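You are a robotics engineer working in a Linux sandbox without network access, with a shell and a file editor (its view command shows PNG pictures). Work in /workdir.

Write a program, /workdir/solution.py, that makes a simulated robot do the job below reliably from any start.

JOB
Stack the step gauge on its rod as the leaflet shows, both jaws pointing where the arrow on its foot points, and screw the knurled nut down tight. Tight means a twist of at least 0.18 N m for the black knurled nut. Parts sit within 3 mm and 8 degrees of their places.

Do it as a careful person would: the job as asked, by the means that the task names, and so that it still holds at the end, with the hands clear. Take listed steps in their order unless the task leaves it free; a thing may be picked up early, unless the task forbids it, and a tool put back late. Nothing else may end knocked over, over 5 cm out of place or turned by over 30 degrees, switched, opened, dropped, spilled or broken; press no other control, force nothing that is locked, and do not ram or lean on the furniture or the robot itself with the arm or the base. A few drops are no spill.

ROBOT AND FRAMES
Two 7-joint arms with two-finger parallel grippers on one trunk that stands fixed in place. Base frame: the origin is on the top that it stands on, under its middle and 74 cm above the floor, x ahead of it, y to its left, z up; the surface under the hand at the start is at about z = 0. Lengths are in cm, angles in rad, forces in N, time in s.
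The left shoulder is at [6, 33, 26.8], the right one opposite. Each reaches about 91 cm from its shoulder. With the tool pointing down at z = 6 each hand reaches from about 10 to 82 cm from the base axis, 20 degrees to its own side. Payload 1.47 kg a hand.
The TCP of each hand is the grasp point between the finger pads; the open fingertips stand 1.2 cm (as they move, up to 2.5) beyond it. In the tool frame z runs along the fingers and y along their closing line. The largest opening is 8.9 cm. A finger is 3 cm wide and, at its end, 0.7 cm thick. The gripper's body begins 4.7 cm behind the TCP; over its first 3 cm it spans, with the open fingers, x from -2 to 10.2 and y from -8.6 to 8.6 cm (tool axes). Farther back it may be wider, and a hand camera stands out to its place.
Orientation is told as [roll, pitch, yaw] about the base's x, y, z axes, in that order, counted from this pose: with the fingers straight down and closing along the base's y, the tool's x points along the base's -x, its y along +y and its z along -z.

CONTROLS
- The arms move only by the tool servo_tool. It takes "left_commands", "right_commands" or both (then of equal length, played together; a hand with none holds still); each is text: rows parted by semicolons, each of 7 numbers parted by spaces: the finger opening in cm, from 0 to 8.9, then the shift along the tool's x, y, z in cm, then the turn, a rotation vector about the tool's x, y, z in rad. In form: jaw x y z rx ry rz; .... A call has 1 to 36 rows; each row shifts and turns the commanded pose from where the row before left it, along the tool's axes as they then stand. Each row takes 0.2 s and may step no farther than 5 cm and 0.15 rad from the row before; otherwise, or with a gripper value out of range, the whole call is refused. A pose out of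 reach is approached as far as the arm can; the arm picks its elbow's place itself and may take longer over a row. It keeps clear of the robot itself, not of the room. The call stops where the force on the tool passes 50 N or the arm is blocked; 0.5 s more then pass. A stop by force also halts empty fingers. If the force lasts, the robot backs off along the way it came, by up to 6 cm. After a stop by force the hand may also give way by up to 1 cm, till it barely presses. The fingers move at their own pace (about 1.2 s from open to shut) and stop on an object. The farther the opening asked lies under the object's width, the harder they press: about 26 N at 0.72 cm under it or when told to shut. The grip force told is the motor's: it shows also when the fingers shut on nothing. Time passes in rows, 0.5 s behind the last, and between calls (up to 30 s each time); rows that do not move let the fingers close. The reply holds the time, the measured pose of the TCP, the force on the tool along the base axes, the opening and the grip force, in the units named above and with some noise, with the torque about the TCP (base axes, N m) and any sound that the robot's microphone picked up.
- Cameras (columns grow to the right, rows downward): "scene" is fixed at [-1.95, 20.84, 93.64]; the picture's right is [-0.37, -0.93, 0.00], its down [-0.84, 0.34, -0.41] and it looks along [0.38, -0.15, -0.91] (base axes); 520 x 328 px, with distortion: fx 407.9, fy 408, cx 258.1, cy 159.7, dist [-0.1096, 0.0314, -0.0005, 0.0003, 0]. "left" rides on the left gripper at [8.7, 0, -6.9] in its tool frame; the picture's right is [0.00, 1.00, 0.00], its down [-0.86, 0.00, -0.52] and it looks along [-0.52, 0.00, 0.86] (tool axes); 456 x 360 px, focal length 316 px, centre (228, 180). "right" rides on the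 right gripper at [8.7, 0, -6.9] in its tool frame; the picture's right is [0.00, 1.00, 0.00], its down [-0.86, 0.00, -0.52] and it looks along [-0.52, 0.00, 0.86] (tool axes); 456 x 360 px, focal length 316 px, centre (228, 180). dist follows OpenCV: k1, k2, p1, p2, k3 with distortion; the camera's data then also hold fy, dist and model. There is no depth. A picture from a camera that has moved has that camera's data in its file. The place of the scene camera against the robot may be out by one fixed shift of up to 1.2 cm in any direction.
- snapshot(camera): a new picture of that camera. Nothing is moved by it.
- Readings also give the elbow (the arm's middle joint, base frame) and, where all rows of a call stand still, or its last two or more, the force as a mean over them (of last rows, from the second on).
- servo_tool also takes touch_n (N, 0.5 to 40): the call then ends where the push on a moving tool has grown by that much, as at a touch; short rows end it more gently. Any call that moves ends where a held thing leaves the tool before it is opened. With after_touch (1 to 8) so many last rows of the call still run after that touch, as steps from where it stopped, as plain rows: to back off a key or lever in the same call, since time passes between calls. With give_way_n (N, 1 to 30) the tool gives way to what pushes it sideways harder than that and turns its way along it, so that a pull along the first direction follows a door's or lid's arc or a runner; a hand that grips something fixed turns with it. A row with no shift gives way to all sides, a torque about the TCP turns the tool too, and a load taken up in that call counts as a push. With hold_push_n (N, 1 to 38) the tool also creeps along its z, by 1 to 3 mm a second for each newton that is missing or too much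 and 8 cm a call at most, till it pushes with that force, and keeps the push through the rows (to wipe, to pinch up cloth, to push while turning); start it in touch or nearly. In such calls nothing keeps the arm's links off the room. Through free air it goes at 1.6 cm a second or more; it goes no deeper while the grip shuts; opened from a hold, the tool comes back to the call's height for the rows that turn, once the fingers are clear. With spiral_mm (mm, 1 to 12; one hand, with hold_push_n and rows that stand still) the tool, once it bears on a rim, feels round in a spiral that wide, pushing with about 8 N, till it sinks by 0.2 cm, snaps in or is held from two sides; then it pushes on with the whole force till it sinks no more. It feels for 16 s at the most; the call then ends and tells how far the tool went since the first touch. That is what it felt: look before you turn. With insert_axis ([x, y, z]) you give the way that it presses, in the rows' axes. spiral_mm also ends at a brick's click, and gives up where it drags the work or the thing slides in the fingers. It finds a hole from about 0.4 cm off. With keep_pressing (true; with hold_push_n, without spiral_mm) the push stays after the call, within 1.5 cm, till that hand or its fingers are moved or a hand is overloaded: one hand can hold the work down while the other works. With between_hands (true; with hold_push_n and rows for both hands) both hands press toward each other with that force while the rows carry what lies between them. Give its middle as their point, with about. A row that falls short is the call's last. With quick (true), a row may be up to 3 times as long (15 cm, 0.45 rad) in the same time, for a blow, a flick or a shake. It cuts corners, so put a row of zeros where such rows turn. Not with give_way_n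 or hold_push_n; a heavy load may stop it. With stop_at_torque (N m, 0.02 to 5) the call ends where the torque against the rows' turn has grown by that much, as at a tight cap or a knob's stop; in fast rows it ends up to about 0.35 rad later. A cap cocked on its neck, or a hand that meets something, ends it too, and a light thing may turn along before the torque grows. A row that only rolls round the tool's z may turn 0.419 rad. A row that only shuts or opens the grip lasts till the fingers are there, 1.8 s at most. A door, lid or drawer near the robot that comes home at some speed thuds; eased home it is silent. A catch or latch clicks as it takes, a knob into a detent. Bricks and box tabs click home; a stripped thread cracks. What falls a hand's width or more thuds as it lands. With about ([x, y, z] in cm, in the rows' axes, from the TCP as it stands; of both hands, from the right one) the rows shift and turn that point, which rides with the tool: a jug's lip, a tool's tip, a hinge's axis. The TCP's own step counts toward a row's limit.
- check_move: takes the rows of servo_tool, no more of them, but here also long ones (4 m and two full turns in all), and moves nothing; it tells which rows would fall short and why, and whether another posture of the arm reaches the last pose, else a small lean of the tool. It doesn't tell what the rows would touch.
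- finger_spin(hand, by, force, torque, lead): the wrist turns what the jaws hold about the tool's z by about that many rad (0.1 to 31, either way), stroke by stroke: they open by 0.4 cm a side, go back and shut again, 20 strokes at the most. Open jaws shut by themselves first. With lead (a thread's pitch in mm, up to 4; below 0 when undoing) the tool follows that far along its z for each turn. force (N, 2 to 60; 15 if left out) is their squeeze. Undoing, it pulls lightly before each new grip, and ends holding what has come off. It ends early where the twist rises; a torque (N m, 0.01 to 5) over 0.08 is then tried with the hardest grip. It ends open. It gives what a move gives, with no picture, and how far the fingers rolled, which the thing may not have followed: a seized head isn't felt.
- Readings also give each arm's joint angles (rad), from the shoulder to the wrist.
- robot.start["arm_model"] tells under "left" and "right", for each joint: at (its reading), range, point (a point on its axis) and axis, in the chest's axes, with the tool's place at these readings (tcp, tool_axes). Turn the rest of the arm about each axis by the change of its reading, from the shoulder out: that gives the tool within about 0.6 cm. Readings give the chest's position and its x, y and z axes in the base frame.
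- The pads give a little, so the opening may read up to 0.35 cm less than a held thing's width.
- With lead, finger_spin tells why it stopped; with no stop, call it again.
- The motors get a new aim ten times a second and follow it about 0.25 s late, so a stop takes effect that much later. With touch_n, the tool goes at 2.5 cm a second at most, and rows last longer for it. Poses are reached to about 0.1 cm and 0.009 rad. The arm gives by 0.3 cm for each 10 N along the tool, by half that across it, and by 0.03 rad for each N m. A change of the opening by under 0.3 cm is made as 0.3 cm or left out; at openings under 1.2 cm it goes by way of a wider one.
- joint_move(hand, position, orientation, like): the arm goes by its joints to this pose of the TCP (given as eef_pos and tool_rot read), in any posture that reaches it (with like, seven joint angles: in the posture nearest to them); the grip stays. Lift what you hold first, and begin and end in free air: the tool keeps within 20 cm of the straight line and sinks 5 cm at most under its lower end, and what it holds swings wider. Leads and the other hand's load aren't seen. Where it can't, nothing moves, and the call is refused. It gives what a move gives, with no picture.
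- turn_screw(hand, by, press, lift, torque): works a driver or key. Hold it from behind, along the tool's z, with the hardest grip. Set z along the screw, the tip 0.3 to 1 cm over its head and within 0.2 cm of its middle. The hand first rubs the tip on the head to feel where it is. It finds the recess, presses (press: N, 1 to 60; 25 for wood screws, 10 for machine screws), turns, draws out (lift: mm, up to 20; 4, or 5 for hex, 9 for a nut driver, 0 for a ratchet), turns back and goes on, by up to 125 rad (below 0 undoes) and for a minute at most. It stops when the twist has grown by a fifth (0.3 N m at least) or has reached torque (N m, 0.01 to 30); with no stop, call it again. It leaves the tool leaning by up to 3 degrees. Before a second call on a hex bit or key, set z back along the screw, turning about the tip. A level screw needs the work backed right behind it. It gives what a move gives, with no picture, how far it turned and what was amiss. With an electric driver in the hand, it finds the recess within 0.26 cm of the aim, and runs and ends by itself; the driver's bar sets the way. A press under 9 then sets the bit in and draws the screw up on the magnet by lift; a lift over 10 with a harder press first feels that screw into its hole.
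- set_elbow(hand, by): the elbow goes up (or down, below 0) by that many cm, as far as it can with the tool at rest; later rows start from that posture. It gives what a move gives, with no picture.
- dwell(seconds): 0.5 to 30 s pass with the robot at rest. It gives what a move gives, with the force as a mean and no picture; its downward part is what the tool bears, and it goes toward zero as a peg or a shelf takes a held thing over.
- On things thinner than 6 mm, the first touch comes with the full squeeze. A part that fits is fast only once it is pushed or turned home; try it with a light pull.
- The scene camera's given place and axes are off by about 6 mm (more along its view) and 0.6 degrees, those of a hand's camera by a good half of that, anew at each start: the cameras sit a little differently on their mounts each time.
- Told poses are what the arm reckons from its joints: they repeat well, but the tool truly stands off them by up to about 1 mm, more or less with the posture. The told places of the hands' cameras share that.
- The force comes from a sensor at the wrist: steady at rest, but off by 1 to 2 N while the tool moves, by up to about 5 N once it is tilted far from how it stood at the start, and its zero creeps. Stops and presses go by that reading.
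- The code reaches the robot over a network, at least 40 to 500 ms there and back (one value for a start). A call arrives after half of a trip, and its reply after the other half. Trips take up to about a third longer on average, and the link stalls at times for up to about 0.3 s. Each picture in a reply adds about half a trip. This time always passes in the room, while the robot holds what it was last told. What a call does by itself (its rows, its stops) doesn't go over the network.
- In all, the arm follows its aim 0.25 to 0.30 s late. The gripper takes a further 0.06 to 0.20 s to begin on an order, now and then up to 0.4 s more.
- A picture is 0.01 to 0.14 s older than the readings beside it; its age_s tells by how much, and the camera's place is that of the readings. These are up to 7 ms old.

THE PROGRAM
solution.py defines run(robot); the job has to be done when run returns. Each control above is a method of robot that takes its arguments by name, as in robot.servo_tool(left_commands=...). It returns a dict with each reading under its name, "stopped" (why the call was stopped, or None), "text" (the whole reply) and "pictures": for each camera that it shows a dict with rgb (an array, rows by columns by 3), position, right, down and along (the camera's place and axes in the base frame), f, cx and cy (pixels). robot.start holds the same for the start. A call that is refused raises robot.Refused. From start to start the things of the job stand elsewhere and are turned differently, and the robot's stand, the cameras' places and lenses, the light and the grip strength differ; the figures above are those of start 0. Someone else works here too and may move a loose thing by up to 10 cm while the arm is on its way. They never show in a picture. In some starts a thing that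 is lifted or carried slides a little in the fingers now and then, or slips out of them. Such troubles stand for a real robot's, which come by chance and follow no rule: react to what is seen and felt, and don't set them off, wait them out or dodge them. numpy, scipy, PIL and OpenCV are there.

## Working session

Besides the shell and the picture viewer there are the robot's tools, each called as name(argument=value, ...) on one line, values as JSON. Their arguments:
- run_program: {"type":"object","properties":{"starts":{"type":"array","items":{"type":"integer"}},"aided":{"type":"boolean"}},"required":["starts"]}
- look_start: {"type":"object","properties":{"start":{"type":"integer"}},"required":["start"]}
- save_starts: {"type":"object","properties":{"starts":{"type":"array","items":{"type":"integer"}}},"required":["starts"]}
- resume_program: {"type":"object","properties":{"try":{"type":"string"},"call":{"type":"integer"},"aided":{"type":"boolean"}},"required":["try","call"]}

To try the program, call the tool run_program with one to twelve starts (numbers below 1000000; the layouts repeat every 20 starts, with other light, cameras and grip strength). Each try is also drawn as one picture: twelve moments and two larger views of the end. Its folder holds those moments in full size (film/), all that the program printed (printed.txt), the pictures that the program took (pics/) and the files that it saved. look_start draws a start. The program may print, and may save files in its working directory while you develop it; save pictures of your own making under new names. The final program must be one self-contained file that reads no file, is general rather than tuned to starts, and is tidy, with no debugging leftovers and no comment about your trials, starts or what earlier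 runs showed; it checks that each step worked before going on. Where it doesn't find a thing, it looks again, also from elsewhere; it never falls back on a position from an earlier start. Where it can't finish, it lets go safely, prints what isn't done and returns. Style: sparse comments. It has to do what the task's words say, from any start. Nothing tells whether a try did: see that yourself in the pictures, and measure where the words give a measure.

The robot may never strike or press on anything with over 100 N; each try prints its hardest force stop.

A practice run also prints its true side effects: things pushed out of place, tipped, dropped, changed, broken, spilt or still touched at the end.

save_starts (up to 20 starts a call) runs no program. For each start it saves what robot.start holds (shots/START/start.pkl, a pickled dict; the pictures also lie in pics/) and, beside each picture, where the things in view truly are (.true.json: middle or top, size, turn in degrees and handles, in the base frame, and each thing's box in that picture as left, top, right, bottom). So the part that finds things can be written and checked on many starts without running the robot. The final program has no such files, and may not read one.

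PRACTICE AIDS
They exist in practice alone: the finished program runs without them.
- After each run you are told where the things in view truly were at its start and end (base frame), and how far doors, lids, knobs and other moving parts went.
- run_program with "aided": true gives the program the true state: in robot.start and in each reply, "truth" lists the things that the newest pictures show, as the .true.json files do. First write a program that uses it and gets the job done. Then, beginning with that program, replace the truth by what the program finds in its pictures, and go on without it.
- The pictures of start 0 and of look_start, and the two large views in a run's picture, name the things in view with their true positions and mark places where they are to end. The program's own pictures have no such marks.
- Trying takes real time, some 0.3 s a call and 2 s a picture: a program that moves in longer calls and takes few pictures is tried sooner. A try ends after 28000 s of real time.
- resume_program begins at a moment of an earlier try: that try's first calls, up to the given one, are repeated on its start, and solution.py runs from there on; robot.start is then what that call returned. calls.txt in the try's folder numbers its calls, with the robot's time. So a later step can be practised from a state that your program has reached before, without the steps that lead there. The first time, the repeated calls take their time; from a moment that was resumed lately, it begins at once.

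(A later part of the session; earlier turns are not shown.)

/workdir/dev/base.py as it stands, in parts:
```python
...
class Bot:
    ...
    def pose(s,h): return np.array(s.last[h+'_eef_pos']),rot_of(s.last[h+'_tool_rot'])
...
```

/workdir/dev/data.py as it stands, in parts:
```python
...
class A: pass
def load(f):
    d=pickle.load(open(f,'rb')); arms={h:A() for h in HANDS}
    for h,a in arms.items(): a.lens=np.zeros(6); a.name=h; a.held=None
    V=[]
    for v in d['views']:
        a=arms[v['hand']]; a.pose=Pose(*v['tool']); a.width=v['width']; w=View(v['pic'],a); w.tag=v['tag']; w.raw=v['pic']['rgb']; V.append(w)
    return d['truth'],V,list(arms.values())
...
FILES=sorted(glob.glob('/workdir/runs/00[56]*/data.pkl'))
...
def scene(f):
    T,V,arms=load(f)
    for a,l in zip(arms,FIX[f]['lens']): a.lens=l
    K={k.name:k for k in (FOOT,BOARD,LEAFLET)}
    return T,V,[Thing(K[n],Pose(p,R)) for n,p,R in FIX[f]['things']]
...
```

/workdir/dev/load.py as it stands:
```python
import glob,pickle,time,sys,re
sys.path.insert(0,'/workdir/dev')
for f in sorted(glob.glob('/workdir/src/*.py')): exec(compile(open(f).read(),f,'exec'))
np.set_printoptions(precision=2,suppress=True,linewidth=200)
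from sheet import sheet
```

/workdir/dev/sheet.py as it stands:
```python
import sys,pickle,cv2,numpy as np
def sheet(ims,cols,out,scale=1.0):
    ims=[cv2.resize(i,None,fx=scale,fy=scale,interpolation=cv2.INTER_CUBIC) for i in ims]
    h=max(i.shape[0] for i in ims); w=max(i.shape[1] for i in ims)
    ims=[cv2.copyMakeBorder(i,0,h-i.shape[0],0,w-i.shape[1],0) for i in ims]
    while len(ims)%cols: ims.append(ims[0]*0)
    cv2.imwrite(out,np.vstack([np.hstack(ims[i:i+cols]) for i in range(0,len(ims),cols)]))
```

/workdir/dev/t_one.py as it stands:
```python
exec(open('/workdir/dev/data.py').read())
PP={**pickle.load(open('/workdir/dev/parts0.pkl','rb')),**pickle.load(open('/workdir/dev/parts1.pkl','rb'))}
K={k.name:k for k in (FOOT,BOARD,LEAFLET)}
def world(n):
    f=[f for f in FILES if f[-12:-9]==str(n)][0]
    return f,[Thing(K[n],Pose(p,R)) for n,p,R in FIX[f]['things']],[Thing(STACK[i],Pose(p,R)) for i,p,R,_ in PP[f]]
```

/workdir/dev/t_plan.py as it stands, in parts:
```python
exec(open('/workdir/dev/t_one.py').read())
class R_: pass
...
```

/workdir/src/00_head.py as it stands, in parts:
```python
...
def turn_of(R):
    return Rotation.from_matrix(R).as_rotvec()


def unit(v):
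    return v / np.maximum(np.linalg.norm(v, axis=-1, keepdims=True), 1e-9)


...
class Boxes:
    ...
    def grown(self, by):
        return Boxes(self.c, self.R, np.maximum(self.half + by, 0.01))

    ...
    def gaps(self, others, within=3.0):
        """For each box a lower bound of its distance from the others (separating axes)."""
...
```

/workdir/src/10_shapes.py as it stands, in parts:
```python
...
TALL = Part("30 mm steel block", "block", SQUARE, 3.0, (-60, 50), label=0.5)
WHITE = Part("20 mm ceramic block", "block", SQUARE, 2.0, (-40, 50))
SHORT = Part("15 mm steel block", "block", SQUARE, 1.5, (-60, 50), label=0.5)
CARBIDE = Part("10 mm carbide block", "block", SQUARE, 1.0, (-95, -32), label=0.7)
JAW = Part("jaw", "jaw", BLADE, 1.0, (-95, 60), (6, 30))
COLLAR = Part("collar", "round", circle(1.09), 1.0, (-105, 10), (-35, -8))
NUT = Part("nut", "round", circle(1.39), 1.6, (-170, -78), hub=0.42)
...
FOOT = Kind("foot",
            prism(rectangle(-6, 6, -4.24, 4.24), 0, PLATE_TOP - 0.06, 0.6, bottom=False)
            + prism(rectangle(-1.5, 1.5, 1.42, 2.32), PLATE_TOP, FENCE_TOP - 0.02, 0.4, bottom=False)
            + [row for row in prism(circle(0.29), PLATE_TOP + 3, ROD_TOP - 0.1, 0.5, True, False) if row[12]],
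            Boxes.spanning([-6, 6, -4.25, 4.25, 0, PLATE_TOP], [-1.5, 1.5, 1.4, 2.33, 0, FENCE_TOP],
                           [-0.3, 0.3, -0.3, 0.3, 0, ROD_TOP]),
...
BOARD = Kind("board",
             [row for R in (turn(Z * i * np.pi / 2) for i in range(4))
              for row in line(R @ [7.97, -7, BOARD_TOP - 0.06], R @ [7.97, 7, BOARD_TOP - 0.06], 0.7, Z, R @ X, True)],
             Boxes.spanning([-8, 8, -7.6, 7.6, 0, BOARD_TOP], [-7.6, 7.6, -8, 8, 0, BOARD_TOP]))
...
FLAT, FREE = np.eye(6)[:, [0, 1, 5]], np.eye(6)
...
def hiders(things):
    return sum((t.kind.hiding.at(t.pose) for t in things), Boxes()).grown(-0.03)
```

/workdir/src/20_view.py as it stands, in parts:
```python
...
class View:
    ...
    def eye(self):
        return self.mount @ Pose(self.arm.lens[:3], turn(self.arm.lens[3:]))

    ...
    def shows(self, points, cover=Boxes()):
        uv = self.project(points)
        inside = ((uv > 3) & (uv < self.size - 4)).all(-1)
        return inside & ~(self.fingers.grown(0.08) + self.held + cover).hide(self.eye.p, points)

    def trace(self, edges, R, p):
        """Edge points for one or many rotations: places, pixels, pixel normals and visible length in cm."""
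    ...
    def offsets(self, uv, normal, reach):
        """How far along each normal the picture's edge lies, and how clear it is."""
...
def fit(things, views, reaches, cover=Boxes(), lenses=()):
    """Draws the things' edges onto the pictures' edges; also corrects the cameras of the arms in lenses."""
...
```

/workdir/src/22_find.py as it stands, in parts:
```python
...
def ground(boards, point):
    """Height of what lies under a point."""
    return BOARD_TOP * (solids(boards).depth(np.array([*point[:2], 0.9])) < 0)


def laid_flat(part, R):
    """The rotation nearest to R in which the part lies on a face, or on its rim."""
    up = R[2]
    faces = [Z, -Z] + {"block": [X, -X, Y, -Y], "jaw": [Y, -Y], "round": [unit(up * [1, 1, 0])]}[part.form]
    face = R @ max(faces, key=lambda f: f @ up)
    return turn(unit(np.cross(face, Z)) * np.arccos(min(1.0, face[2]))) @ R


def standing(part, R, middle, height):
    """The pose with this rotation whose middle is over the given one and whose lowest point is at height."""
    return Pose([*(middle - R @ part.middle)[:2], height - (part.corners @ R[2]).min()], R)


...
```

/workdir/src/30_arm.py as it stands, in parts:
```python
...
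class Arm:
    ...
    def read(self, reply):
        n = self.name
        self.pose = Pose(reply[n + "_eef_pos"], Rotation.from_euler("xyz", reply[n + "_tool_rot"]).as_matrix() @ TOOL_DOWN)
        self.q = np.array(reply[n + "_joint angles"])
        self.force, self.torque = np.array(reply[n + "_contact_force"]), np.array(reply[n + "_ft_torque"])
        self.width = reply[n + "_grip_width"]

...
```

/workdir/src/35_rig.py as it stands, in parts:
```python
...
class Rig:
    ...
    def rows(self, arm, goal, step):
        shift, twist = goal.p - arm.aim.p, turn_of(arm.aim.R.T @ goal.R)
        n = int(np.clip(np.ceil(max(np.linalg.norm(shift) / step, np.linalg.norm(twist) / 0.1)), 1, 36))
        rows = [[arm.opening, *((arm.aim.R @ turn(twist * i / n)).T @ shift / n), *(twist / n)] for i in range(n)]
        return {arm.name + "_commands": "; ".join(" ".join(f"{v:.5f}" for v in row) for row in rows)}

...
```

View /workdir/runs/011_start113/film/11_149s.png

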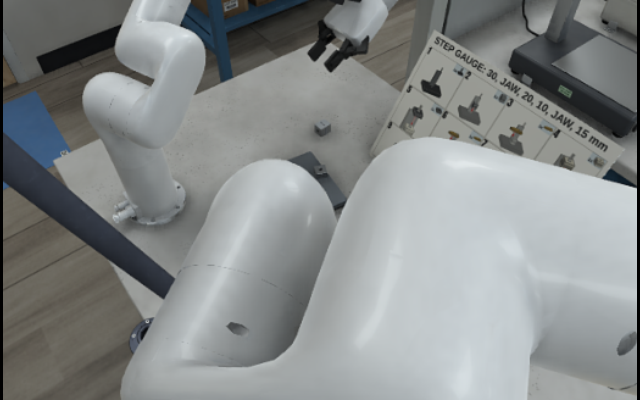

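```bash
cd /workdir; export OMP_NUM_THREADS=1; python3 - <<'E'
import json,glob,collections
names=collections.defaultdict(list)
for s in range(20):
    for f in glob.glob(f'shots/{s}/pics/*.true.json'):
        for t in json.load(open(f))['things']:
            if not any(w in t['name'] for w in ('block','jaw','collar','nut','board','foot')):
                r=(s,tuple(t.get('centre',t.get('top',()))),tuple(t.get('size',())),t.get('yaw'))
                if r not in names[t['name']]: names[t['name']].append(r)
for k,v in names.items():
    print(k)
    for r in v: print('   ',r)
import sys; sys.path.insert(0,'dev')
from sheet import sheet
import cv2,pickle
ims=[]
for s in range(20):
    im=pickle.load(open(f'shots/{s}/start.pkl','rb'))['pictures']['scene']['rgb'][...,::-1].copy()
    ims.append(cv2.putText(im,str(s),(5,20),0,.7,(0,0,255),2))
sheet(ims,4,'v/a.png',0.9)
E
```

```text
step gauge leaflet
    (0, (59.0, 9.9, 13.3), (42.0, 19.3, 26.5), -88.0)
    (1, (51.6, 3.0, 13.3), (42.0, 19.3, 26.5), -82.0)
    (2, (58.0, -4.9, 13.3), (42.0, 19.3, 26.5), -96.0)
    (3, (55.1, -2.9, 13.3), (42.0, 19.3, 26.5), -93.0)
    (4, (55.4, 10.7, 13.3), (42.0, 19.3, 26.5), -90.0)
    (5, (59.2, 7.9, 13.3), (42.0, 19.3, 26.5), -94.0)
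    (6, (51.7, 19.3, 13.3), (42.0, 19.3, 26.5), -93.0)
    (7, (50.1, 10.2, 13.3), (42.0, 19.3, 26.5), -89.0)
    (8, (52.1, -3.9, 13.3), (42.0, 19.3, 26.5), -97.0)
    (9, (56.3, 5.8, 13.3), (42.0, 19.3, 26.5), -95.0)
    (10, (56.8, 1.9, 13.3), (42.0, 19.3, 26.5), -93.0)
    (11, (52.9, 2.1, 13.3), (42.0, 19.3, 26.5), -92.0)
    (12, (53.8, -16.6, 13.3), (42.0, 19.3, 26.5), -91.0)
    (13, (59.4, -5.0, 13.3), (42.0, 19.3, 26.5), -91.0)
    (14, (47.9, -10.6, 13.3), (42.0, 19.3, 26.5), -87.0)
    (15, (59.4, 0.4, 13.3), (42.0, 19.3, 26.5), -89.0)
    (16, (53.5, -16.2, 13.3), (42.0, 19.3, 26.5), -85.0)
    (17, (57.7, 9.3, 13.3), (42.0, 19.3, 26.5), -92.0)
    (18, (58.3, 11.3, 13.3), (42.0, 19.3, 26.5), -92.0)
    (19, (58.0, -1.8, 13.3), (42.0, 19.3, 26.5), -97.0)
lot scanner power button
    (14, (78.0, -31.5, 14.8), (), None)
    (18, (88.0, -11.5, 14.8), (), None)
```

View /workdir/v/a.png

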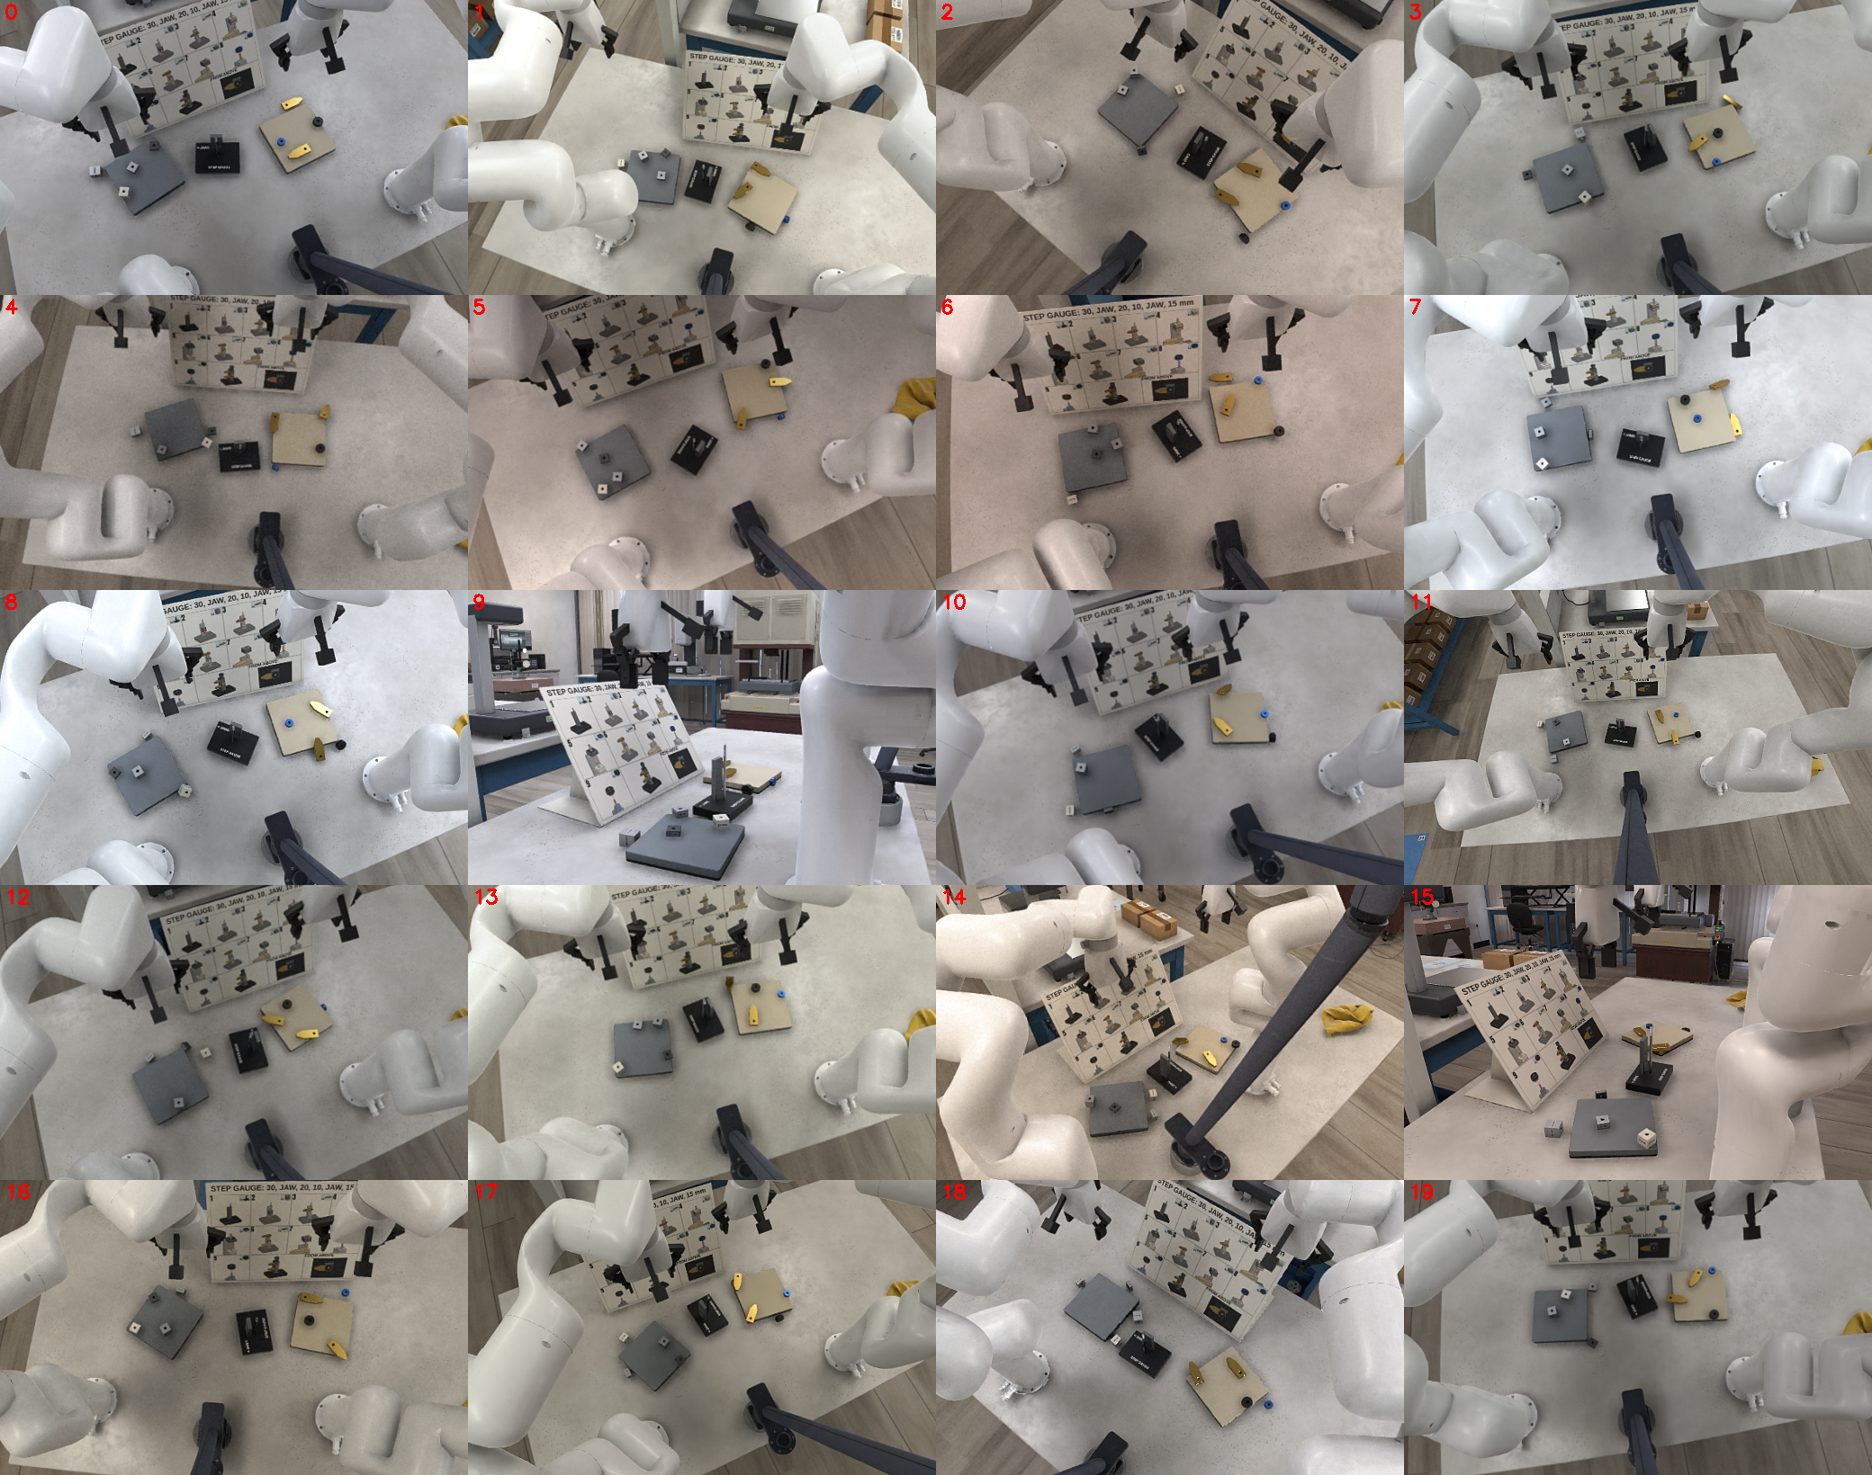

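```bash
cd /workdir; grep -h REFUSED runs/0{09,10,11,12}*/log.txt | cut -c1-330 | head -14; echo; grep -E "^(pick|place|inspect|hover|held|MISS)" runs/011_start119/log.txt | cut -c1-170 | head -50
```

```text
  REFUSED joint_move right it found no way there; nothing moved {'position': [27.728, -0.34, 20.785], 'like': [1.175, -0.359, 0.025, 2.554, -0.653, 0.857, -1.524]} from [0.789, 0.67, 0.492, 1.838, -1.855, 0.935, 2.304]
  REFUSED joint_move right it found no way there; nothing moved {'position': [27.728, -0.34, 20.785], 'like': [1.175, -0.359, 0.025, 2.554, -0.653, 0.857, -1.524]} from [0.75, 0.536, 0.529, 1.861, -1.733, 0.906, 2.178]
  REFUSED joint_move right it found no way there; nothing moved {'position': [27.728, -0.34, 20.785], 'like': [1.175, -0.359, 0.025, 2.554, -0.653, 0.857, -1.524]} from [0.75, 0.536, 0.529, 1.861, -1.733, 0.906, 2.178]
  REFUSED joint_move right it found no way there; nothing moved {'position': [27.728, -0.34, 20.785], 'like': [1.175, -0.359, 0.025, 2.554, -0.653, 0.857, -1.524]} from [0.75, 0.536, 0.529, 1.861, -1.733, 0.906, 2.178]
  REFUSED joint_move left it found no way there; nothing moved {'position': [28.323, -10.862, 23.0], 'like': [0.236, 0.813, 1.369, 1.481, -0.706, 1.825, -2.877]} from [1.395, -0.74, -0.798, 2.442, -0.347, 1.609, -2.628]
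  REFUSED joint_move left it found no way there; nothing moved {'position': [42.748, 18.4, 19.954], 'like': [-0.061, 0.128, 0.474, 1.958, -0.07, 1.479, -0.028]} from [-0.89, 0.209, 1.571, 1.991, -0.122, 1.482, -2.862]
  REFUSED joint_move left it found no way there; nothing moved {'position': [46.6, 27.688, 19.0], 'like': [0.759, 0.127, -0.6, 1.996, -0.036, 1.372, 2.836]} from [-0.89, 0.209, 1.571, 1.991, -0.122, 1.482, -2.862]
  REFUSED joint_move left it found no way there; nothing moved {'position': [42.721, 18.82, 19.595], 'like': [-0.109, 0.06, 0.535, 2.043, -0.109, 1.387, 0.012]} from [-0.89, 0.209, 1.571, 1.991, -0.122, 1.482, -2.862]
  REFUSED joint_move left it found no way there; nothing moved {'position': [46.314, 27.837, 19.0], 'like': [0.648, -0.045, -0.487, 2.173, -0.079, 1.177, 2.874]} from [-0.89, 0.209, 1.571, 1.991, -0.122, 1.482, -2.862]
  REFUSED joint_move left it found no way there; nothing moved {'position': [42.656, 18.451, 19.296], 'like': [-0.053, 0.149, 0.475, 1.955, -0.088, 1.482, -0.009]} from [-0.89, 0.209, 1.571, 1.991, -0.122, 1.482, -2.862]
  REFUSED joint_move left it found no way there; nothing moved {'position': [46.602, 27.692, 19.0], 'like': [0.761, 0.128, -0.602, 1.996, -0.035, 1.373, 2.838]} from [-0.89, 0.209, 1.571, 1.991, -0.122, 1.482, -2.862]
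  REFUSED joint_move left it found no way there; nothing moved {'position': [42.721, 18.82, 19.595], 'like': [-0.109, 0.06, 0.535, 2.043, -0.109, 1.387, 0.012]} from [-0.89, 0.209, 1.571, 1.991, -0.122, 1.482, -2.862]
  REFUSED joint_move left it found no way there; nothing moved {'position': [46.314, 27.837, 19.0], 'like': [0.648, -0.045, -0.487, 2.173, -0.079, 1.177, 2.874]} from [-0.89, 0.209, 1.571, 1.991, -0.122, 1.482, -2.862]
  REFUSED joint_move left it found no way there; nothing moved {'position': [42.656, 18.451, 19.296], 'like': [-0.053, 0.149, 0.475, 1.955, -0.088, 1.482, -0.009]} from [-0.89, 0.209, 1.571, 1.991, -0.122, 1.482, -2.862]

inspect 30 mm s err [ 0.07 -0.05  0.08] t0.4/0.0 score 9.6 0.74 2 {'15 mm': 2.0, 'nut': -1.0, 'colla': -4.3, '10 mm': 1.9, '20 mm': 1.8}
pick 30 mm steel block left lean 20 [-1.75  0.    1.56] 2.4 2.4
hover 30 mm s err [ 0.05 -0.07  0.12] t0.4/0.0 score 8.6 0.74 (7.069224976499584, 0.7687647893376122)
held prior 30 mm s err [-0.18  0.   -0.  ] t0.5/1.0 score 0.0 0.00
held fit 30 mm s err [-0.2  -0.05 -0.01] t0.5/1.0 score 9.8 0.86 rot 0.0
held fit 30 mm s err [-0.28 -0.05  0.09] t0.9/1.0 score 10.3 0.88 rot -0.3
place True lean 20 [35.84 -7.7   5.01]
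held prior 30 mm s err [-0.1   0.03 -0.12] t0.2/1.0 score 0.0 0.00
held fit 30 mm s err [-0.06 -0.04 -0.11] t0.2/1.0 score 6.3 0.69 rot 0.0
held fit 30 mm s err [-0.27 -0.04  0.21] t0.8/1.0 score 8.3 0.81 rot 0.9
held prior 30 mm s err [-0.27  0.    0.21] t0.2/1.0 score 0.0 0.00
held fit 30 mm s err [-0.31 -0.07  0.2 ] t0.2/1.0 score 8.7 0.83 rot 0.0
held fit 30 mm s err [-0.2  -0.07  0.07] t1.3/1.0 score 8.7 0.83 rot -1.3
inspect jaw err [-0.12  0.05 -0.17] t0.9/0.0 score 11.5 0.87 2 {}
pick jaw right lean 0 [-1.   0.   2.4] 2.4 2.4
hover jaw err [-0.11  0.04 -0.2 ] t1.6/0.0 score 9.4 0.82 (7.133607154816023, 0.7048278262719694)
held prior jaw err [0.01 0.04 0.21] t1.6/0.0 score 0.0 0.00
held fit jaw err [0.02 0.   0.21] t1.6/0.0 score 10.7 0.80 rot 0.0
held fit jaw err [0.02 0.   0.21] t1.5/0.0 score 11.4 0.84 rot -0.4
place False lean 0 [ 48.32 -33.5    2.89]
held prior jaw err [0.04 0.07 0.19] t0.1/1.0 score 0.0 0.00
held fit jaw err [0.   0.05 0.19] t0.1/1.0 score 10.7 0.81 rot 0.0
held fit jaw err [-0.02  0.04  0.21] t0.8/1.0 score 10.7 0.80 rot -0.9
inspect jaw err [-0.14  0.09 -0.22] t1.2/0.0 score 12.4 0.82 2 {}
pick jaw right lean 1 [-1.    0.    2.69] 2.4 2.4
hover jaw err [-0.14  0.06 -0.24] t1.0/0.0 score 11.8 0.82 (10.623241106924247, 0.7702469559216892)
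held prior jaw err [0.01 0.08 0.2 ] t1.0/0.0 score 0.0 0.00
held fit jaw err [0.03 0.06 0.2 ] t1.0/0.0 score 11.5 0.84 rot 0.0
held fit jaw err [-0.01  0.06  0.28] t1.4/0.0 score 11.1 0.81 rot -1.8
place False lean 0 [ 48.29 -33.61   3.18]
held prior jaw err [-0.05  0.05  0.24] t0.1/1.0 score 0.0 0.00
held fit jaw err [-0.04  0.08  0.24] t0.1/1.0 score 11.6 0.84 rot 0.0
held fit jaw err [-0.12  0.07  0.38] t1.8/1.0 score 10.7 0.80 rot -1.9
inspect jaw err [-0.13  0.06 -0.24] t1.2/0.0 score 11.9 0.81 2 {}
pick jaw right lean 1 [-1.    0.    2.69] 2.4 2.4
hover jaw err [-0.13  0.04 -0.25] t1.3/0.0 score 11.6 0.82 (10.710580300167955, 0.7738829701803417)
held prior jaw err [0.05 0.04 0.19] t1.3/0.0 score 0.0 0.00
held fit jaw err [0.01 0.04 0.19] t1.3/0.0 score 11.2 0.82 rot 0.0
held fit jaw err [-0.    0.04  0.21] t1.3/0.0 score 11.2 0.82 rot -0.7
place False lean 0 [ 48.3  -33.61   3.22]
held prior jaw err [-0.06  0.06  0.27] t0.3/1.0 score 0.0 0.00
held fit jaw err [-0.05  0.04  0.27] t0.3/1.0 score 10.8 0.81 rot 0.0
held fit jaw err [-0.06  0.04  0.29] t0.8/1.0 score 11.3 0.83 rot -0.7
inspect jaw err [-0.12  0.07 -0.22] t0.2/0.0 score 9.9 0.87 2 {}
pick jaw right lean 0 [-1.   -0.   -2.39] 2.4 2.4
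hover jaw err [-0.1   0.05 -0.23] t0.3/0.0 score 9.2 0.85 (8.682444398274999, 0.786705231888225)
held prior jaw err [-0.14  0.    0.28] t0.3/0.0 score 0.0 0.00
held fit jaw err [-0.11 -0.11  0.28] t0.3/0.0 score 8.8 0.87 rot 0.0
held fit jaw err [-0.1  -0.11  0.26] t0.5/0.0 score 8.7 0.87 rot -0.2
place False lean 0 [ 42.71 -45.61   2.93]grep: runs/010*/log.txt: No such file or directory
```

```bash
cd /workdir; cat dev/data.py dev/t_parts.py dev/t_fix.py; cat dev/collect.py
```

```text
exec(open('/workdir/dev/load.py').read())
class A: pass
def load(f):
    d=pickle.load(open(f,'rb')); arms={h:A() for h in HANDS}
    for h,a in arms.items(): a.lens=np.zeros(6); a.name=h; a.held=None
    V=[]
    for v in d['views']:
        a=arms[v['hand']]; a.pose=Pose(*v['tool']); a.width=v['width']; w=View(v['pic'],a); w.tag=v['tag']; w.raw=v['pic']['rgb']; V.append(w)
    return d['truth'],V,list(arms.values())
def draw(view,things,cover=Boxes(),sc=2,crop=None,r=30):
    im=cv2.resize(view.raw[:,:,::-1],None,fx=sc,fy=sc,interpolation=cv2.INTER_CUBIC)
    for t in things:
        for u in view.visible(t,cover)[1]: cv2.circle(im,tuple(np.round((u+.5)*sc-.5).astype(int)),1,(0,0,255),-1)
    if crop is not None:
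        u=(view.project(crop)+.5)*sc; im=cv2.getRectSubPix(im,(2*r*sc,2*r*sc),(float(u[0]),float(u[1])))
    return im[::-1,::-1].copy()
FILES=sorted(glob.glob('/workdir/runs/00[56]*/data.pkl'))
FIX=pickle.load(open('/workdir/dev/fix.pkl','rb')) if glob.glob('/workdir/dev/fix.pkl') else {}
def scene(f):
    T,V,arms=load(f)
    for a,l in zip(arms,FIX[f]['lens']): a.lens=l
    K={k.name:k for k in (FOOT,BOARD,LEAFLET)}
    return T,V,[Thing(K[n],Pose(p,R)) for n,p,R in FIX[f]['things']]
def kind_of(t):
    for w,k in (('tall',TALL),('white',WHITE),('short',SHORT),('carbide',CARBIDE),('jaw',JAW),('collar',COLLAR),('nut',NUT)):
        if w in t['name']: return k
exec(open('/workdir/dev/data.py').read())
for f in FILES[int(sys.argv[1])::2]:
    T,V,th=scene(f); W=[v for v in V if v.tag in('over','side')]
    t0=time.time(); P=find_parts(STACK,W,th); dt=time.time()-t0
    print(f[-12:-9],'found',len(P),'%.1fs'%dt)
    for p in P:
        c=[(i,t) for i,t in enumerate(T) if kind_of(t) is p.kind]
        if not c: print(f[-12:-9],p.kind.name[:8],'no truth',p.middle,'%.1f'%p.score); continue
        i,t=min(c,key=lambda c:np.linalg.norm(p.middle-c[1]['centre']))
        tt=t['tilt'] if p.kind is NUT else min(t['tilt'],180-t['tilt'])
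        C=[v for v in V if v.tag=='part%d'%i]; oth=th+[q for q in P if q is not p]; spot=np.r_[p.middle[:2],1.8]
        o=read_spot(spot,[JAW] if p.kind is JAW else set(STACK)-{JAW},best_views(C+W,spot,oth),oth); q=o[p.kind]; riv=sorted([g for g in o.values() if g is not q],key=lambda g:-g.score)[:1]
        bad=lambda p:np.linalg.norm(p.middle-t['centre'])>.3 or abs(np.degrees(p.tilt)-tt)>8
        print(f[-12:-9],'%-8s'%p.kind.name[:8],'t%3d'%tt,'%3d'%np.degrees(p.tilt),p.middle-t['centre'],'%.1f'%p.score,'BAD'*int(bad(p)),'|','%3d'%np.degrees(q.tilt),'F'*(q.ways is FREE),q.middle-t['centre'],'%.1f %.2f'%(q.score,q.share),'BAD'*int(bad(q)),*['%s %.1f'%(g.kind.name[:8],g.score)+' CLOSE'*int(g.score>q.score-1.5) for g in riv])
exec(open('/workdir/dev/data.py').read())
out={}
for f in FILES:
    t0=time.time(); T,V,arms=load(f); t1=time.time(); over=[v for v in V if v.tag=='over']
    foot=find_fixture(FOOT,over,np.arange(14,46),np.arange(-24,25),rad(np.arange(0,360,6)))
    leaf=find_fixture(LEAFLET,over,np.arange(32,58),np.arange(-28,29),rad(np.arange(-110,-69,2)))
    boards=find_boards(over,[foot,leaf])
    t2=time.time()
    th=[foot]+boards[:2]
    s='%s %.1f %.1f'%(f[-12:-9],t1-t0,t2-t1)+' scores '+str([round(float(t.score),1) for t in [foot,leaf]+boards])
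    fit(th,[v for v in V if v.tag in('over','side','foot')],(10,8,6,4,3,2,2),lenses=arms)
    for t in th+[leaf]:
        p=t.pose([0,9.65,0]) if t.kind is LEAFLET else t.pose.p
        g=min([g for g in T if t.kind.name in g['name']],key=lambda g:np.linalg.norm(p[:2]-g['centre'][:2])); m=90 if t.kind is BOARD else 360
        s+=' | %s %.1f'%(p[:2]-g['centre'][:2],(np.degrees(heading(t.pose.R[:,0]))-g['yaw']+m/2)%m-m/2)
    print(s,*[a.lens[:3] for a in arms])
    out[f]=dict(things=[(t.kind.name,t.pose.p,t.pose.R) for t in th+[leaf]],lens=[a.lens for a in arms])
pickle.dump(out,open('/workdir/dev/fix.pkl','wb'))
import pickle,time
class View:
    def __init__(s,pic,arm): s.d=dict(pic=pic,hand=arm.name,tool=(arm.pose.p,arm.pose.R),width=arm.width)
def run(robot):
    robot=Spy(robot); print=_log
    T=robot.start['truth']; get=lambda n:[t for t in T if n in t['name']][0]
    P=lambda t:Pose(t['centre'],turn(Z*rad(t['yaw'])))
    room=Boxes.spanning([-6,6,-4.25,4.25,-7.3,-5.3],[-1.5,1.5,-.3,2.4,-7,7.3]).at(P(get('foot')))
    room+=Boxes.spanning(*[[-22,22,-9.7+z*.6-1,10,z-13.3,z-13.3+3] for z in range(0,27,3)]).at(P(get('leaflet')))
    for n in('grey step','beige'): room+=Boxes.spanning([-8,8,-8,8,-1,4]).at(P(get(n)))
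    rig=Rig(robot,lambda:room); log=[]
    def look(tag,*a):
        t=time.process_time(); v=rig.look(*a)
        print(tag,v and v.d['hand'],'%.1f'%(time.process_time()-t))
        if v: log.append(dict(tag=tag,**v.d))
    for arm in rig.arms: rig.slide(arm,Pose([*arm.pose.p[:2],38],arm.pose.R),3)
    for arm in rig.arms[::-1]: look('over',[arm],np.array([34,arm.side*16,0]),0,rad(78),52)
    foot=get('foot')
    for arm,n in zip(rig.arms,('grey step','beige')):
        c=np.array(get(n)['centre']); az=heading(c-arm.points[0])
        for k in (-.8,.8,2.35,-2.35): look('side',[arm],c,az+arm.side*k,rad(66),34)
        for k in (-.8,.8): look('foot',[arm],np.array(foot['centre'])+Z,rad(foot['yaw']+90)+k,rad(52),24)
        for i,t in enumerate(T):
            if any(w in t['name'] for w in (('block',) if arm.side>0 else ('jaw','collar','nut'))):
                c=np.array(t['centre']); az=heading(c-arm.points[0])+arm.side*1.57
                for k in ((-.8,.8) if t['tilt'] not in(0,180) else (np.random.uniform(-2,2),)): look('part%d'%i,[arm,rig.other(arm)],c,az+k,rad(60),17)
    pickle.dump(dict(truth=T,views=log,start={k:v for k,v in robot.start.items() if k!='pictures'}),open('data.pkl','wb'))
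```

```bash
cd /workdir; export OMP_NUM_THREADS=1 OPENBLAS_NUM_THREADS=1; cat > dev/t_shape.py <<'E'
exec(open('/workdir/dev/t_one.py').read())
KINDS=[TALL,WHITE,SHORT,CARBIDE,JAW,COLLAR,NUT,FOOT,BOARD]
NP=3
H=np.zeros((len(KINDS)*NP,)*2); g=np.zeros(len(H))
for f in FILES[int(sys.argv[1])::2]:
    if f[-12:-9] in('108','110'): continue
    T,V,th=scene(f); _,_,P=world(f[-12:-9]); arms=list({v.arm.name:v.arm for v in V}.values())
    for p in P:
        R=laid_flat(p.kind,p.pose.R)
        if np.linalg.norm(turn_of(R@p.pose.R.T))<.1 and abs(p.pose(p.kind.corners)[:,2].min()-ground(th[1:3],p.middle))<.4: p.pose=standing(p.kind,R,p.middle,ground(th[1:3],p.middle))
        else: p.ways=FREE
    things=th[:3]+P
    fit(things,V,(3,2,2,1.5),lenses=arms)
    ends=np.cumsum([0]+[t.ways.shape[1] for t in things]+[6,6]); n=ends[-1]; rows=[];gaps=[];ws=[]
    for (i,t),view in itertools.product(enumerate(things),V):
        E=t.kind.edges; pts,uv,nor,ln=view.trace(E,t.pose.R,t.pose.p); cover=hiders(things[:i]+things[i+1:])
        if not isinstance(t.kind,Part): cover=cover+hiders([t]).grown(-.04)
        k=ln>.01; k[k]=view.shows(pts[k],cover)
        k&=(E[:,6:9]!=E[:,9:12]).any(1)
        if k.sum()<3: continue
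        E,pts,uv,nor,ln=E[k],pts[k],uv[k],nor[k],ln[k]
        gap,clear=view.offsets(uv,nor,2); eye=view.eye; q=(pts-eye.p)@eye.R
        a=np.c_[nor,-(nor*q[:,:2]).sum(1)/q[:,2]]*view.f/q[:,2:]; b=a@eye.R.T
        J=np.zeros((len(uv),n+len(H))); J[:,ends[i]:ends[i+1]]=np.c_[b,np.cross(pts-t.pose.p,b)]@t.ways
        kk=len(things)+arms.index(view.arm); J[:,ends[kk]:ends[kk+1]]=np.c_[-a,np.cross(a,q)]
        n1,n2=E[:,6:9]@t.pose.R.T,E[:,9:12]@t.pose.R.T; d=(n1+n2)/(1+(n1*n2).sum(1))[:,None]
        s=unit(eye.p-pts); out=((n1*s).sum(1)>0)!=((n2*s).sum(1)>0); low=(d[:,2]<-.5)
        c=n+KINDS.index(t.kind)*NP
        J[:,c]=(b*d).sum(1)*(out&~low); J[:,c+1]=(b*d).sum(1)*(out&low); J[:,c+2]=(b*d).sum(1)*~out
        rows.append(J); gaps.append(gap); ws.append(clear*np.minimum(ln,.4)/(1+(gap/1.0)**2))
    J,gap,w=np.concatenate(rows),np.concatenate(gaps),np.concatenate(ws); A=J.T*w@J+np.eye(n+len(H))*1e-2; B=J.T@(w*gap)
    S=A[n:,:n]@np.linalg.inv(A[:n,:n]); H+=A[n:,n:]-S@A[:n,n:]; g+=B[n:]-S@B[:n]
    x=np.linalg.solve(A,B); print(f[-12:-9],[a.lens[:3]-0 for a in arms],x[ends[-3]:ends[-3]+3],x[ends[-2]:ends[-2]+3],flush=True)
x=np.linalg.solve(H+np.eye(len(H)),g).reshape(-1,NP); np.set_printoptions(precision=3)
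for k,r in zip(KINDS,x): print('%-8s'%k.name[:8],r)
E
(python3 dev/t_shape.py 0 > v/o0 2>&1 & python3 dev/t_shape.py 1 > v/o1 2>&1; wait); cat v/o0 v/o1
```

```text
101 [array([ 0.33, -0.11,  0.05]), array([ 0.16, -0.01,  0.38])] [ 0.01 -0.01  0.01] [ 0.01 -0.01  0.02]
Traceback (most recent call last):
  File "/workdir/dev/t_shape.py", line 7, in <module>
    T,V,th=scene(f); _,_,P=world(f[-12:-9]); arms=list({v.arm.name:v.arm for v in V}.values())
           ~~~~~^^^
  File "<string>", line 20, in scene
  File "<string>", line 4, in load
TypeError: 'numpy.ndarray' object is not callable
102 [array([-0.16,  0.07, -0.28]), array([ 0.06, -0.25,  0.09])] [ 0.   -0.    0.01] [ 0.   -0.01  0.02]
Traceback (most recent call last):
  File "/workdir/dev/t_shape.py", line 7, in <module>
    T,V,th=scene(f); _,_,P=world(f[-12:-9]); arms=list({v.arm.name:v.arm for v in V}.values())
           ~~~~~^^^
  File "<string>", line 20, in scene
  File "<string>", line 4, in load
TypeError: 'numpy.ndarray' object is not callable
```

```bash
cd /workdir; export OMP_NUM_THREADS=1 OPENBLAS_NUM_THREADS=1; sed -i 's/; A=J.T\*w@J/; AA=J.T*w@J/; s/S=A\[n:,:n\]@np.linalg.inv(A\[:n,:n\]); H+=A\[n:,n:\]-S@A\[:n,n:\]/S=AA[n:,:n]@np.linalg.inv(AA[:n,:n]); H+=AA[n:,n:]-S@AA[:n,n:]/; s/x=np.linalg.solve(A,B)/x=np.linalg.solve(AA,B)/' dev/t_shape.py
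(python3 dev/t_shape.py 0 > v/o0 2>&1 & python3 dev/t_shape.py 1 > v/o1 2>&1; wait); cat v/o0 v/o1
```

```text
101 [array([ 0.33, -0.11,  0.05]), array([ 0.16, -0.01,  0.38])] [ 0.01 -0.01  0.01] [ 0.01 -0.01  0.02]
103 [array([ 0.16,  0.18, -0.19]), array([ 0.15, -0.67, -0.17])] [-0.   -0.01  0.02] [-0. -0. -0.]
105 [array([-0.21,  0.04, -0.92]), array([-0.29, -0.25, -0.01])] [-0.01  0.   -0.01] [-0.   -0.01 -0.  ]
107 [array([ 0.36,  0.14, -0.31]), array([0.  , 0.04, 0.17])] [-0.01 -0.    0.  ] [-0.   -0.02  0.01]
109 [array([0.02, 0.14, 0.25]), array([-0.04, -0.28, -0.48])] [-0.   -0.01  0.01] [ 0.   -0.01  0.01]
111 [array([-0.12,  0.24,  0.08]), array([ 0.05, -0.12,  0.45])] [ 0.   -0.01  0.01] [ 0.01 -0.01  0.01]
114 [array([-0.  ,  0.36,  0.17]), array([ 0.19, -0.3 , -0.73])] [ 0.   -0.01  0.02] [-0.   -0.01  0.02]
30 mm st [-0.009  0.003  0.005]
20 mm ce [-0.006 -0.005  0.018]
15 mm st [-0.013 -0.003 -0.001]
10 mm ca [-0.004 -0.001 -0.007]
jaw      [-0.008 -0.007 -0.002]
collar   [-0.015 -0.021  0.01 ]
nut      [-0.014 -0.014  0.013]
foot     [-0.001  0.    -0.015]
board    [-0.003  0.     0.   ]
102 [array([-0.16,  0.07, -0.28]), array([ 0.06, -0.25,  0.09])] [ 0.   -0.    0.01] [ 0.   -0.01  0.02]
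104 [array([-0.2 , -0.03, -0.18]), array([ 0.48, -0.04,  0.19])] [-0.   -0.    0.01] [ 0.   -0.01  0.01]
106 [array([ 0.16, -0.3 ,  0.44]), array([ 0.09,  0.02, -0.22])] [-0.   -0.01  0.01] [-0.   -0.01  0.01]
112 [array([0.14, 0.17, 0.01]), array([-0.15,  0.39,  0.26])] [ 0.   -0.01  0.01] [ 0.   -0.01  0.01]
118 [array([-0.04, -0.24,  0.08]), array([-0.07,  0.08, -0.07])] [-0.01 -0.01  0.01] [ 0.   -0.01  0.01]
30 mm st [-0.01  0.    0.  ]
20 mm ce [-0.002 -0.001  0.015]
15 mm st [-0.012 -0.     0.005]
10 mm ca [-0.009  0.002  0.003]
jaw      [-0.012 -0.005  0.003]
collar   [-0.021 -0.02   0.007]
nut      [-0.015 -0.014  0.018]
foot     [-0.003  0.    -0.007]
board    [-0.004  0.     0.   ]
```

```bash
cd /workdir; export OMP_NUM_THREADS=1 OPENBLAS_NUM_THREADS=1; python3 - <<'E'
import pickle,numpy as np
np.set_printoptions(precision=2,suppress=True)
F=pickle.load(open('dev/fix.pkl','rb'))
for f,v in F.items(): print(f[-12:-9],[l[:3] for l in v['lens']])
E
grep -E "^(lens|survey|fixt)" runs/011_start119/log.txt runs/009_start119/log.txt| cut -c1-200; grep -h -E "^(inspect|hover)" runs/011_start1{05,13,15,16,17}/log.txt | cut -c1-75
```

```text
101 [array([ 0.18, -0.14,  0.44]), array([ 0.31, -0.02,  0.21])]
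102 [array([ 0.11, -0.38,  0.15]), array([-0.03, -0.08, -0.2 ])]
103 [array([ 0.29, -0.71, -0.05]), array([ 0.05,  0.06, -0.16])]
104 [array([ 0.47, -0.11,  0.22]), array([-0.19, -0.01, -0.18])]
105 [array([-0.3 , -0.34,  0.07]), array([-0.11,  0.02, -0.78])]
106 [array([ 0.07, -0.03, -0.15]), array([ 0.24, -0.36,  0.45])]
107 [array([ 0.  , -0.11,  0.18]), array([ 0.37,  0.03, -0.31])]
108 [array([ 0.12, -0.23,  0.46]), array([0.3 , 0.19, 0.74])]
109 [array([ 0.06, -0.36, -0.43]), array([0.01, 0.11, 0.32])]
110 [array([ 0.14,  0.04, -0.13]), array([ 0.29, -0.22,  0.37])]
111 [array([ 0.12, -0.25,  0.51]), array([-0.08,  0.14,  0.12])]
112 [array([-0.07,  0.23,  0.32]), array([0.15, 0.18, 0.06])]
114 [array([ 0.18, -0.34, -0.66]), array([0.09, 0.3 , 0.18])]
118 [array([-0.05, -0.03, -0.02]), array([-0.01, -0.27,  0.11])]
runs/011_start119/log.txt:fixtures [31.9, 72.7, 1.4, 2.1]
runs/011_start119/log.txt:lens [array([-0.1 ,  0.01,  0.07,  0.01,  0.  ,  0.  ]), array([-0.11, -0.12,  0.19,  0.  , -0.  ,  0.  ])]
runs/011_start119/log.txt:survey foot err [-0.08 -0.03  0.  ] yaw 0.13 t0.0 score 31.9 0.00
runs/011_start119/log.txt:survey jaw err [-0.14 -0.01  0.  ] t0.0/0.0 score 11.7 0.76
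runs/011_start119/log.txt:survey jaw err [-0.1  -0.01  0.  ] t0.0/0.0 score 13.0 0.80
runs/011_start119/log.txt:survey 15 mm s err [-0.08 -0.15 -0.05] t0.0/0.0 score 8.6 0.75
runs/011_start119/log.txt:survey 10 mm c err [ 0.03 -0.05  0.  ] t0.0/0.0 score 10.8 0.82
runs/011_start119/log.txt:survey 20 mm c err [-0.06 -0.08  0.  ] t0.0/0.0 score 10.4 0.86
runs/011_start119/log.txt:survey 30 mm s err [ 0.05 -0.08  0.  ] t0.0/0.0 score 11.6 0.85
runs/011_start119/log.txt:survey collar err [-0.18  0.01  0.  ] t0.0/0.0 score 7.8 0.88
runs/011_start119/log.txt:survey nut err [-0.12  0.03  0.  ] t0.0/0.0 score 9.0 0.85
runs/009_start119/log.txt:fixtures [32.3, 67.7, 1.4, 2.1]
runs/009_start119/log.txt:lens [array([-0.11,  0.01,  0.08,  0.01,  0.  ,  0.  ]), array([-0.08, -0.11,  0.19,  0.  , -0.  ,  0.  ])]
runs/009_start119/log.txt:survey foot err [-0.1  -0.03 -0.  ] yaw 0.15 t0.0 score 32.3 0.00
runs/009_start119/log.txt:survey jaw err [-0.14 -0.    0.  ] t0.0/0.0 score 11.7 0.76
runs/009_start119/log.txt:survey jaw err [-0.1  -0.02  0.  ] t0.0/0.0 score 12.8 0.79
runs/009_start119/log.txt:survey 15 mm s err [-0.09 -0.15 -0.05] t0.0/0.0 score 8.7 0.75
runs/009_start119/log.txt:survey 10 mm c err [ 0.03 -0.04  0.  ] t0.0/0.0 score 10.1 0.80
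runs/009_start119/log.txt:survey 20 mm c err [-0.08 -0.07  0.03] t1.1/0.0 score 10.3 0.86
runs/009_start119/log.txt:survey 30 mm s err [ 0.06 -0.08  0.  ] t0.0/0.0 score 11.5 0.85
runs/009_start119/log.txt:survey collar err [-0.17  0.01  0.  ] t0.0/0.0 score 7.7 0.87
runs/009_start119/log.txt:survey nut err [-0.12  0.03  0.  ] t0.0/0.0 score 9.1 0.85
inspect 30 mm s err [-0.03 -0.08  0.01] t0.8/0.0 score 9.0 0.71 2 {'15 mm':
hover 30 mm s err [-0.05 -0.06  0.  ] t0.0/0.0 score 8.2 0.70 (6.2752886615
inspect jaw err [0.01 0.07 0.  ] t0.0/0.0 score 10.0 0.70 2 {}
hover jaw err [ 0.05 -0.03 -0.24] t0.4/0.0 score 9.9 0.81 (11.6784528505094
inspect 20 mm c err [-0.02 -0.04  0.08] t3.5/0.0 score 9.2 0.86 2 {'15 mm':
hover 20 mm c err [-0.06 -0.02  0.  ] t0.0/0.0 score 10.2 0.88 (11.95255018
inspect 10 mm c err [ 0.01 -0.06  0.  ] t0.0/0.0 score 9.1 0.69 2 {'15 mm':
hover 10 mm c err [ 0.01 -0.02 -0.19] t0.7/0.0 score 8.5 0.82 (8.4698862665
inspect jaw err [0.03 0.11 0.  ] t0.0/0.0 score 10.4 0.68 2 {}
hover jaw err [ 0.    0.08 -0.12] t0.6/0.0 score 7.7 0.67 (3.83429242789971
inspect 30 mm s err [-0.04 -0.1  -0.29] t0.5/0.0 score 7.6 0.77 2 {'15 mm':
hover 30 mm s err [-0.06 -0.11 -0.3 ] t0.8/0.0 score 6.6 0.77 (6.1454300788
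inspect 30 mm s err [-0.06 -0.13  0.  ] t90.0/90.0 score 7.7 0.64 2 {'15 mm
inspect 30 mm s err [ 0.04  0.18 -0.12] t88.9/90.0 score 8.4 0.72 2 {'15 mm
hover 30 mm s err [ 0.03  0.17 -0.11] t88.9/90.0 score 6.2 0.65 (2.41993517
inspect jaw err [ 0.09 -0.05  0.  ] t0.0/0.0 score 14.3 0.85 2 {}
hover jaw err [ 0.05 -0.02  0.  ] t0.0/0.0 score 13.1 0.82 (10.991310138730
inspect 30 mm s err [-0.01 -0.05  0.  ] t0.0/0.0 score 11.9 0.79 2 {'15 mm'
hover 30 mm s err [-0.01 -0.05  0.  ] t0.0/0.0 score 10.7 0.80 (7.802846808
inspect jaw err [0.05 0.11 0.  ] t0.0/0.0 score 12.4 0.77 2 {}
hover jaw err [0.06 0.11 0.  ] t0.0/0.0 score 11.2 0.75 (8.561440026967583,
inspect 20 mm c err [-0.03  0.05  0.  ] t0.0/0.0 score 11.5 0.91 2 {'15 mm'
hover 20 mm c err [-0.03  0.06  0.  ] t0.0/0.0 score 11.1 0.92 (10.01596656
inspect 10 mm c err [-0.06  0.01  0.04] t3.3/0.0 score 10.2 0.82 2 {'15 mm'
hover 10 mm c err [-0.05  0.01  0.06] t2.5/0.0 score 9.8 0.84 (9.7666055785
inspect jaw err [0.11 0.14 0.  ] t0.0/0.0 score 12.9 0.86 2 {}
hover jaw err [0.06 0.08 0.  ] t0.0/0.0 score 12.6 0.86 (11.472097634109016
inspect jaw err [ 0.07 -0.01 -0.18] t1.1/0.0 score 15.3 0.90 2 {}
hover jaw err [ 0.07  0.   -0.17] t1.3/0.0 score 13.5 0.86 (10.234119867960
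inspect jaw err [ 0.11  0.08 -0.17] t1.4/0.0 score 15.0 0.90 2 {}
hover jaw err [ 0.11  0.1  -0.16] t1.2/0.0 score 13.6 0.86 (11.037202452638
inspect jaw err [ 0.08  0.07 -0.21] t1.3/0.0 score 14.6 0.89 2 {}
hover jaw err [ 0.08  0.08 -0.2 ] t1.4/0.0 score 13.6 0.87 (11.357718476304
inspect jaw err [ 0.11  0.07 -0.18] t1.3/0.0 score 15.2 0.90 2 {}
hover jaw err [ 0.11  0.08 -0.17] t1.4/0.0 score 13.2 0.85 (9.4042670331969
inspect jaw err [ 0.07  0.05 -0.17] t1.2/0.0 score 15.5 0.91 2 {}
hover jaw err [ 0.07  0.06 -0.16] t1.3/0.0 score 14.1 0.88 (11.569312579463
inspect jaw err [ 0.    0.09 -0.18] t1.3/0.0 score 15.4 0.91 2 {}
hover jaw err [-0.    0.1  -0.18] t1.2/0.0 score 13.9 0.90 (11.509104054903
inspect jaw err [ 0.02 -0.02 -0.2 ] t1.3/0.0 score 15.1 0.90 2 {}
hover jaw err [ 0.02 -0.   -0.18] t1.2/0.0 score 13.4 0.86 (9.8791841111883
inspect 30 mm s err [-0.11 -0.07  0.  ] t0.0/0.0 score 10.9 0.78 2 {'15 mm'
hover 30 mm s err [-0.12 -0.07  0.  ] t0.0/0.0 score 10.2 0.80 (8.631183997
inspect jaw err [-0.01  0.1  -0.17] t1.2/0.0 score 10.9 0.85 2 {}
hover jaw err [-0.07  0.16  0.  ] t0.0/0.0 score 11.1 0.75 (12.019283091697
inspect jaw err [-0.07 -0.02 -0.23] t0.5/0.0 score 12.7 0.86 2 {}
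hover jaw err [-0.07 -0.01 -0.21] t0.6/0.0 score 12.3 0.85 (12.321013544070
inspect jaw err [-0.03  0.01 -0.24] t1.1/0.0 score 10.4 0.82 2 {}
hover jaw err [-0.01 -0.02 -0.26] t1.1/0.0 score 10.0 0.84 (10.166167075917
```

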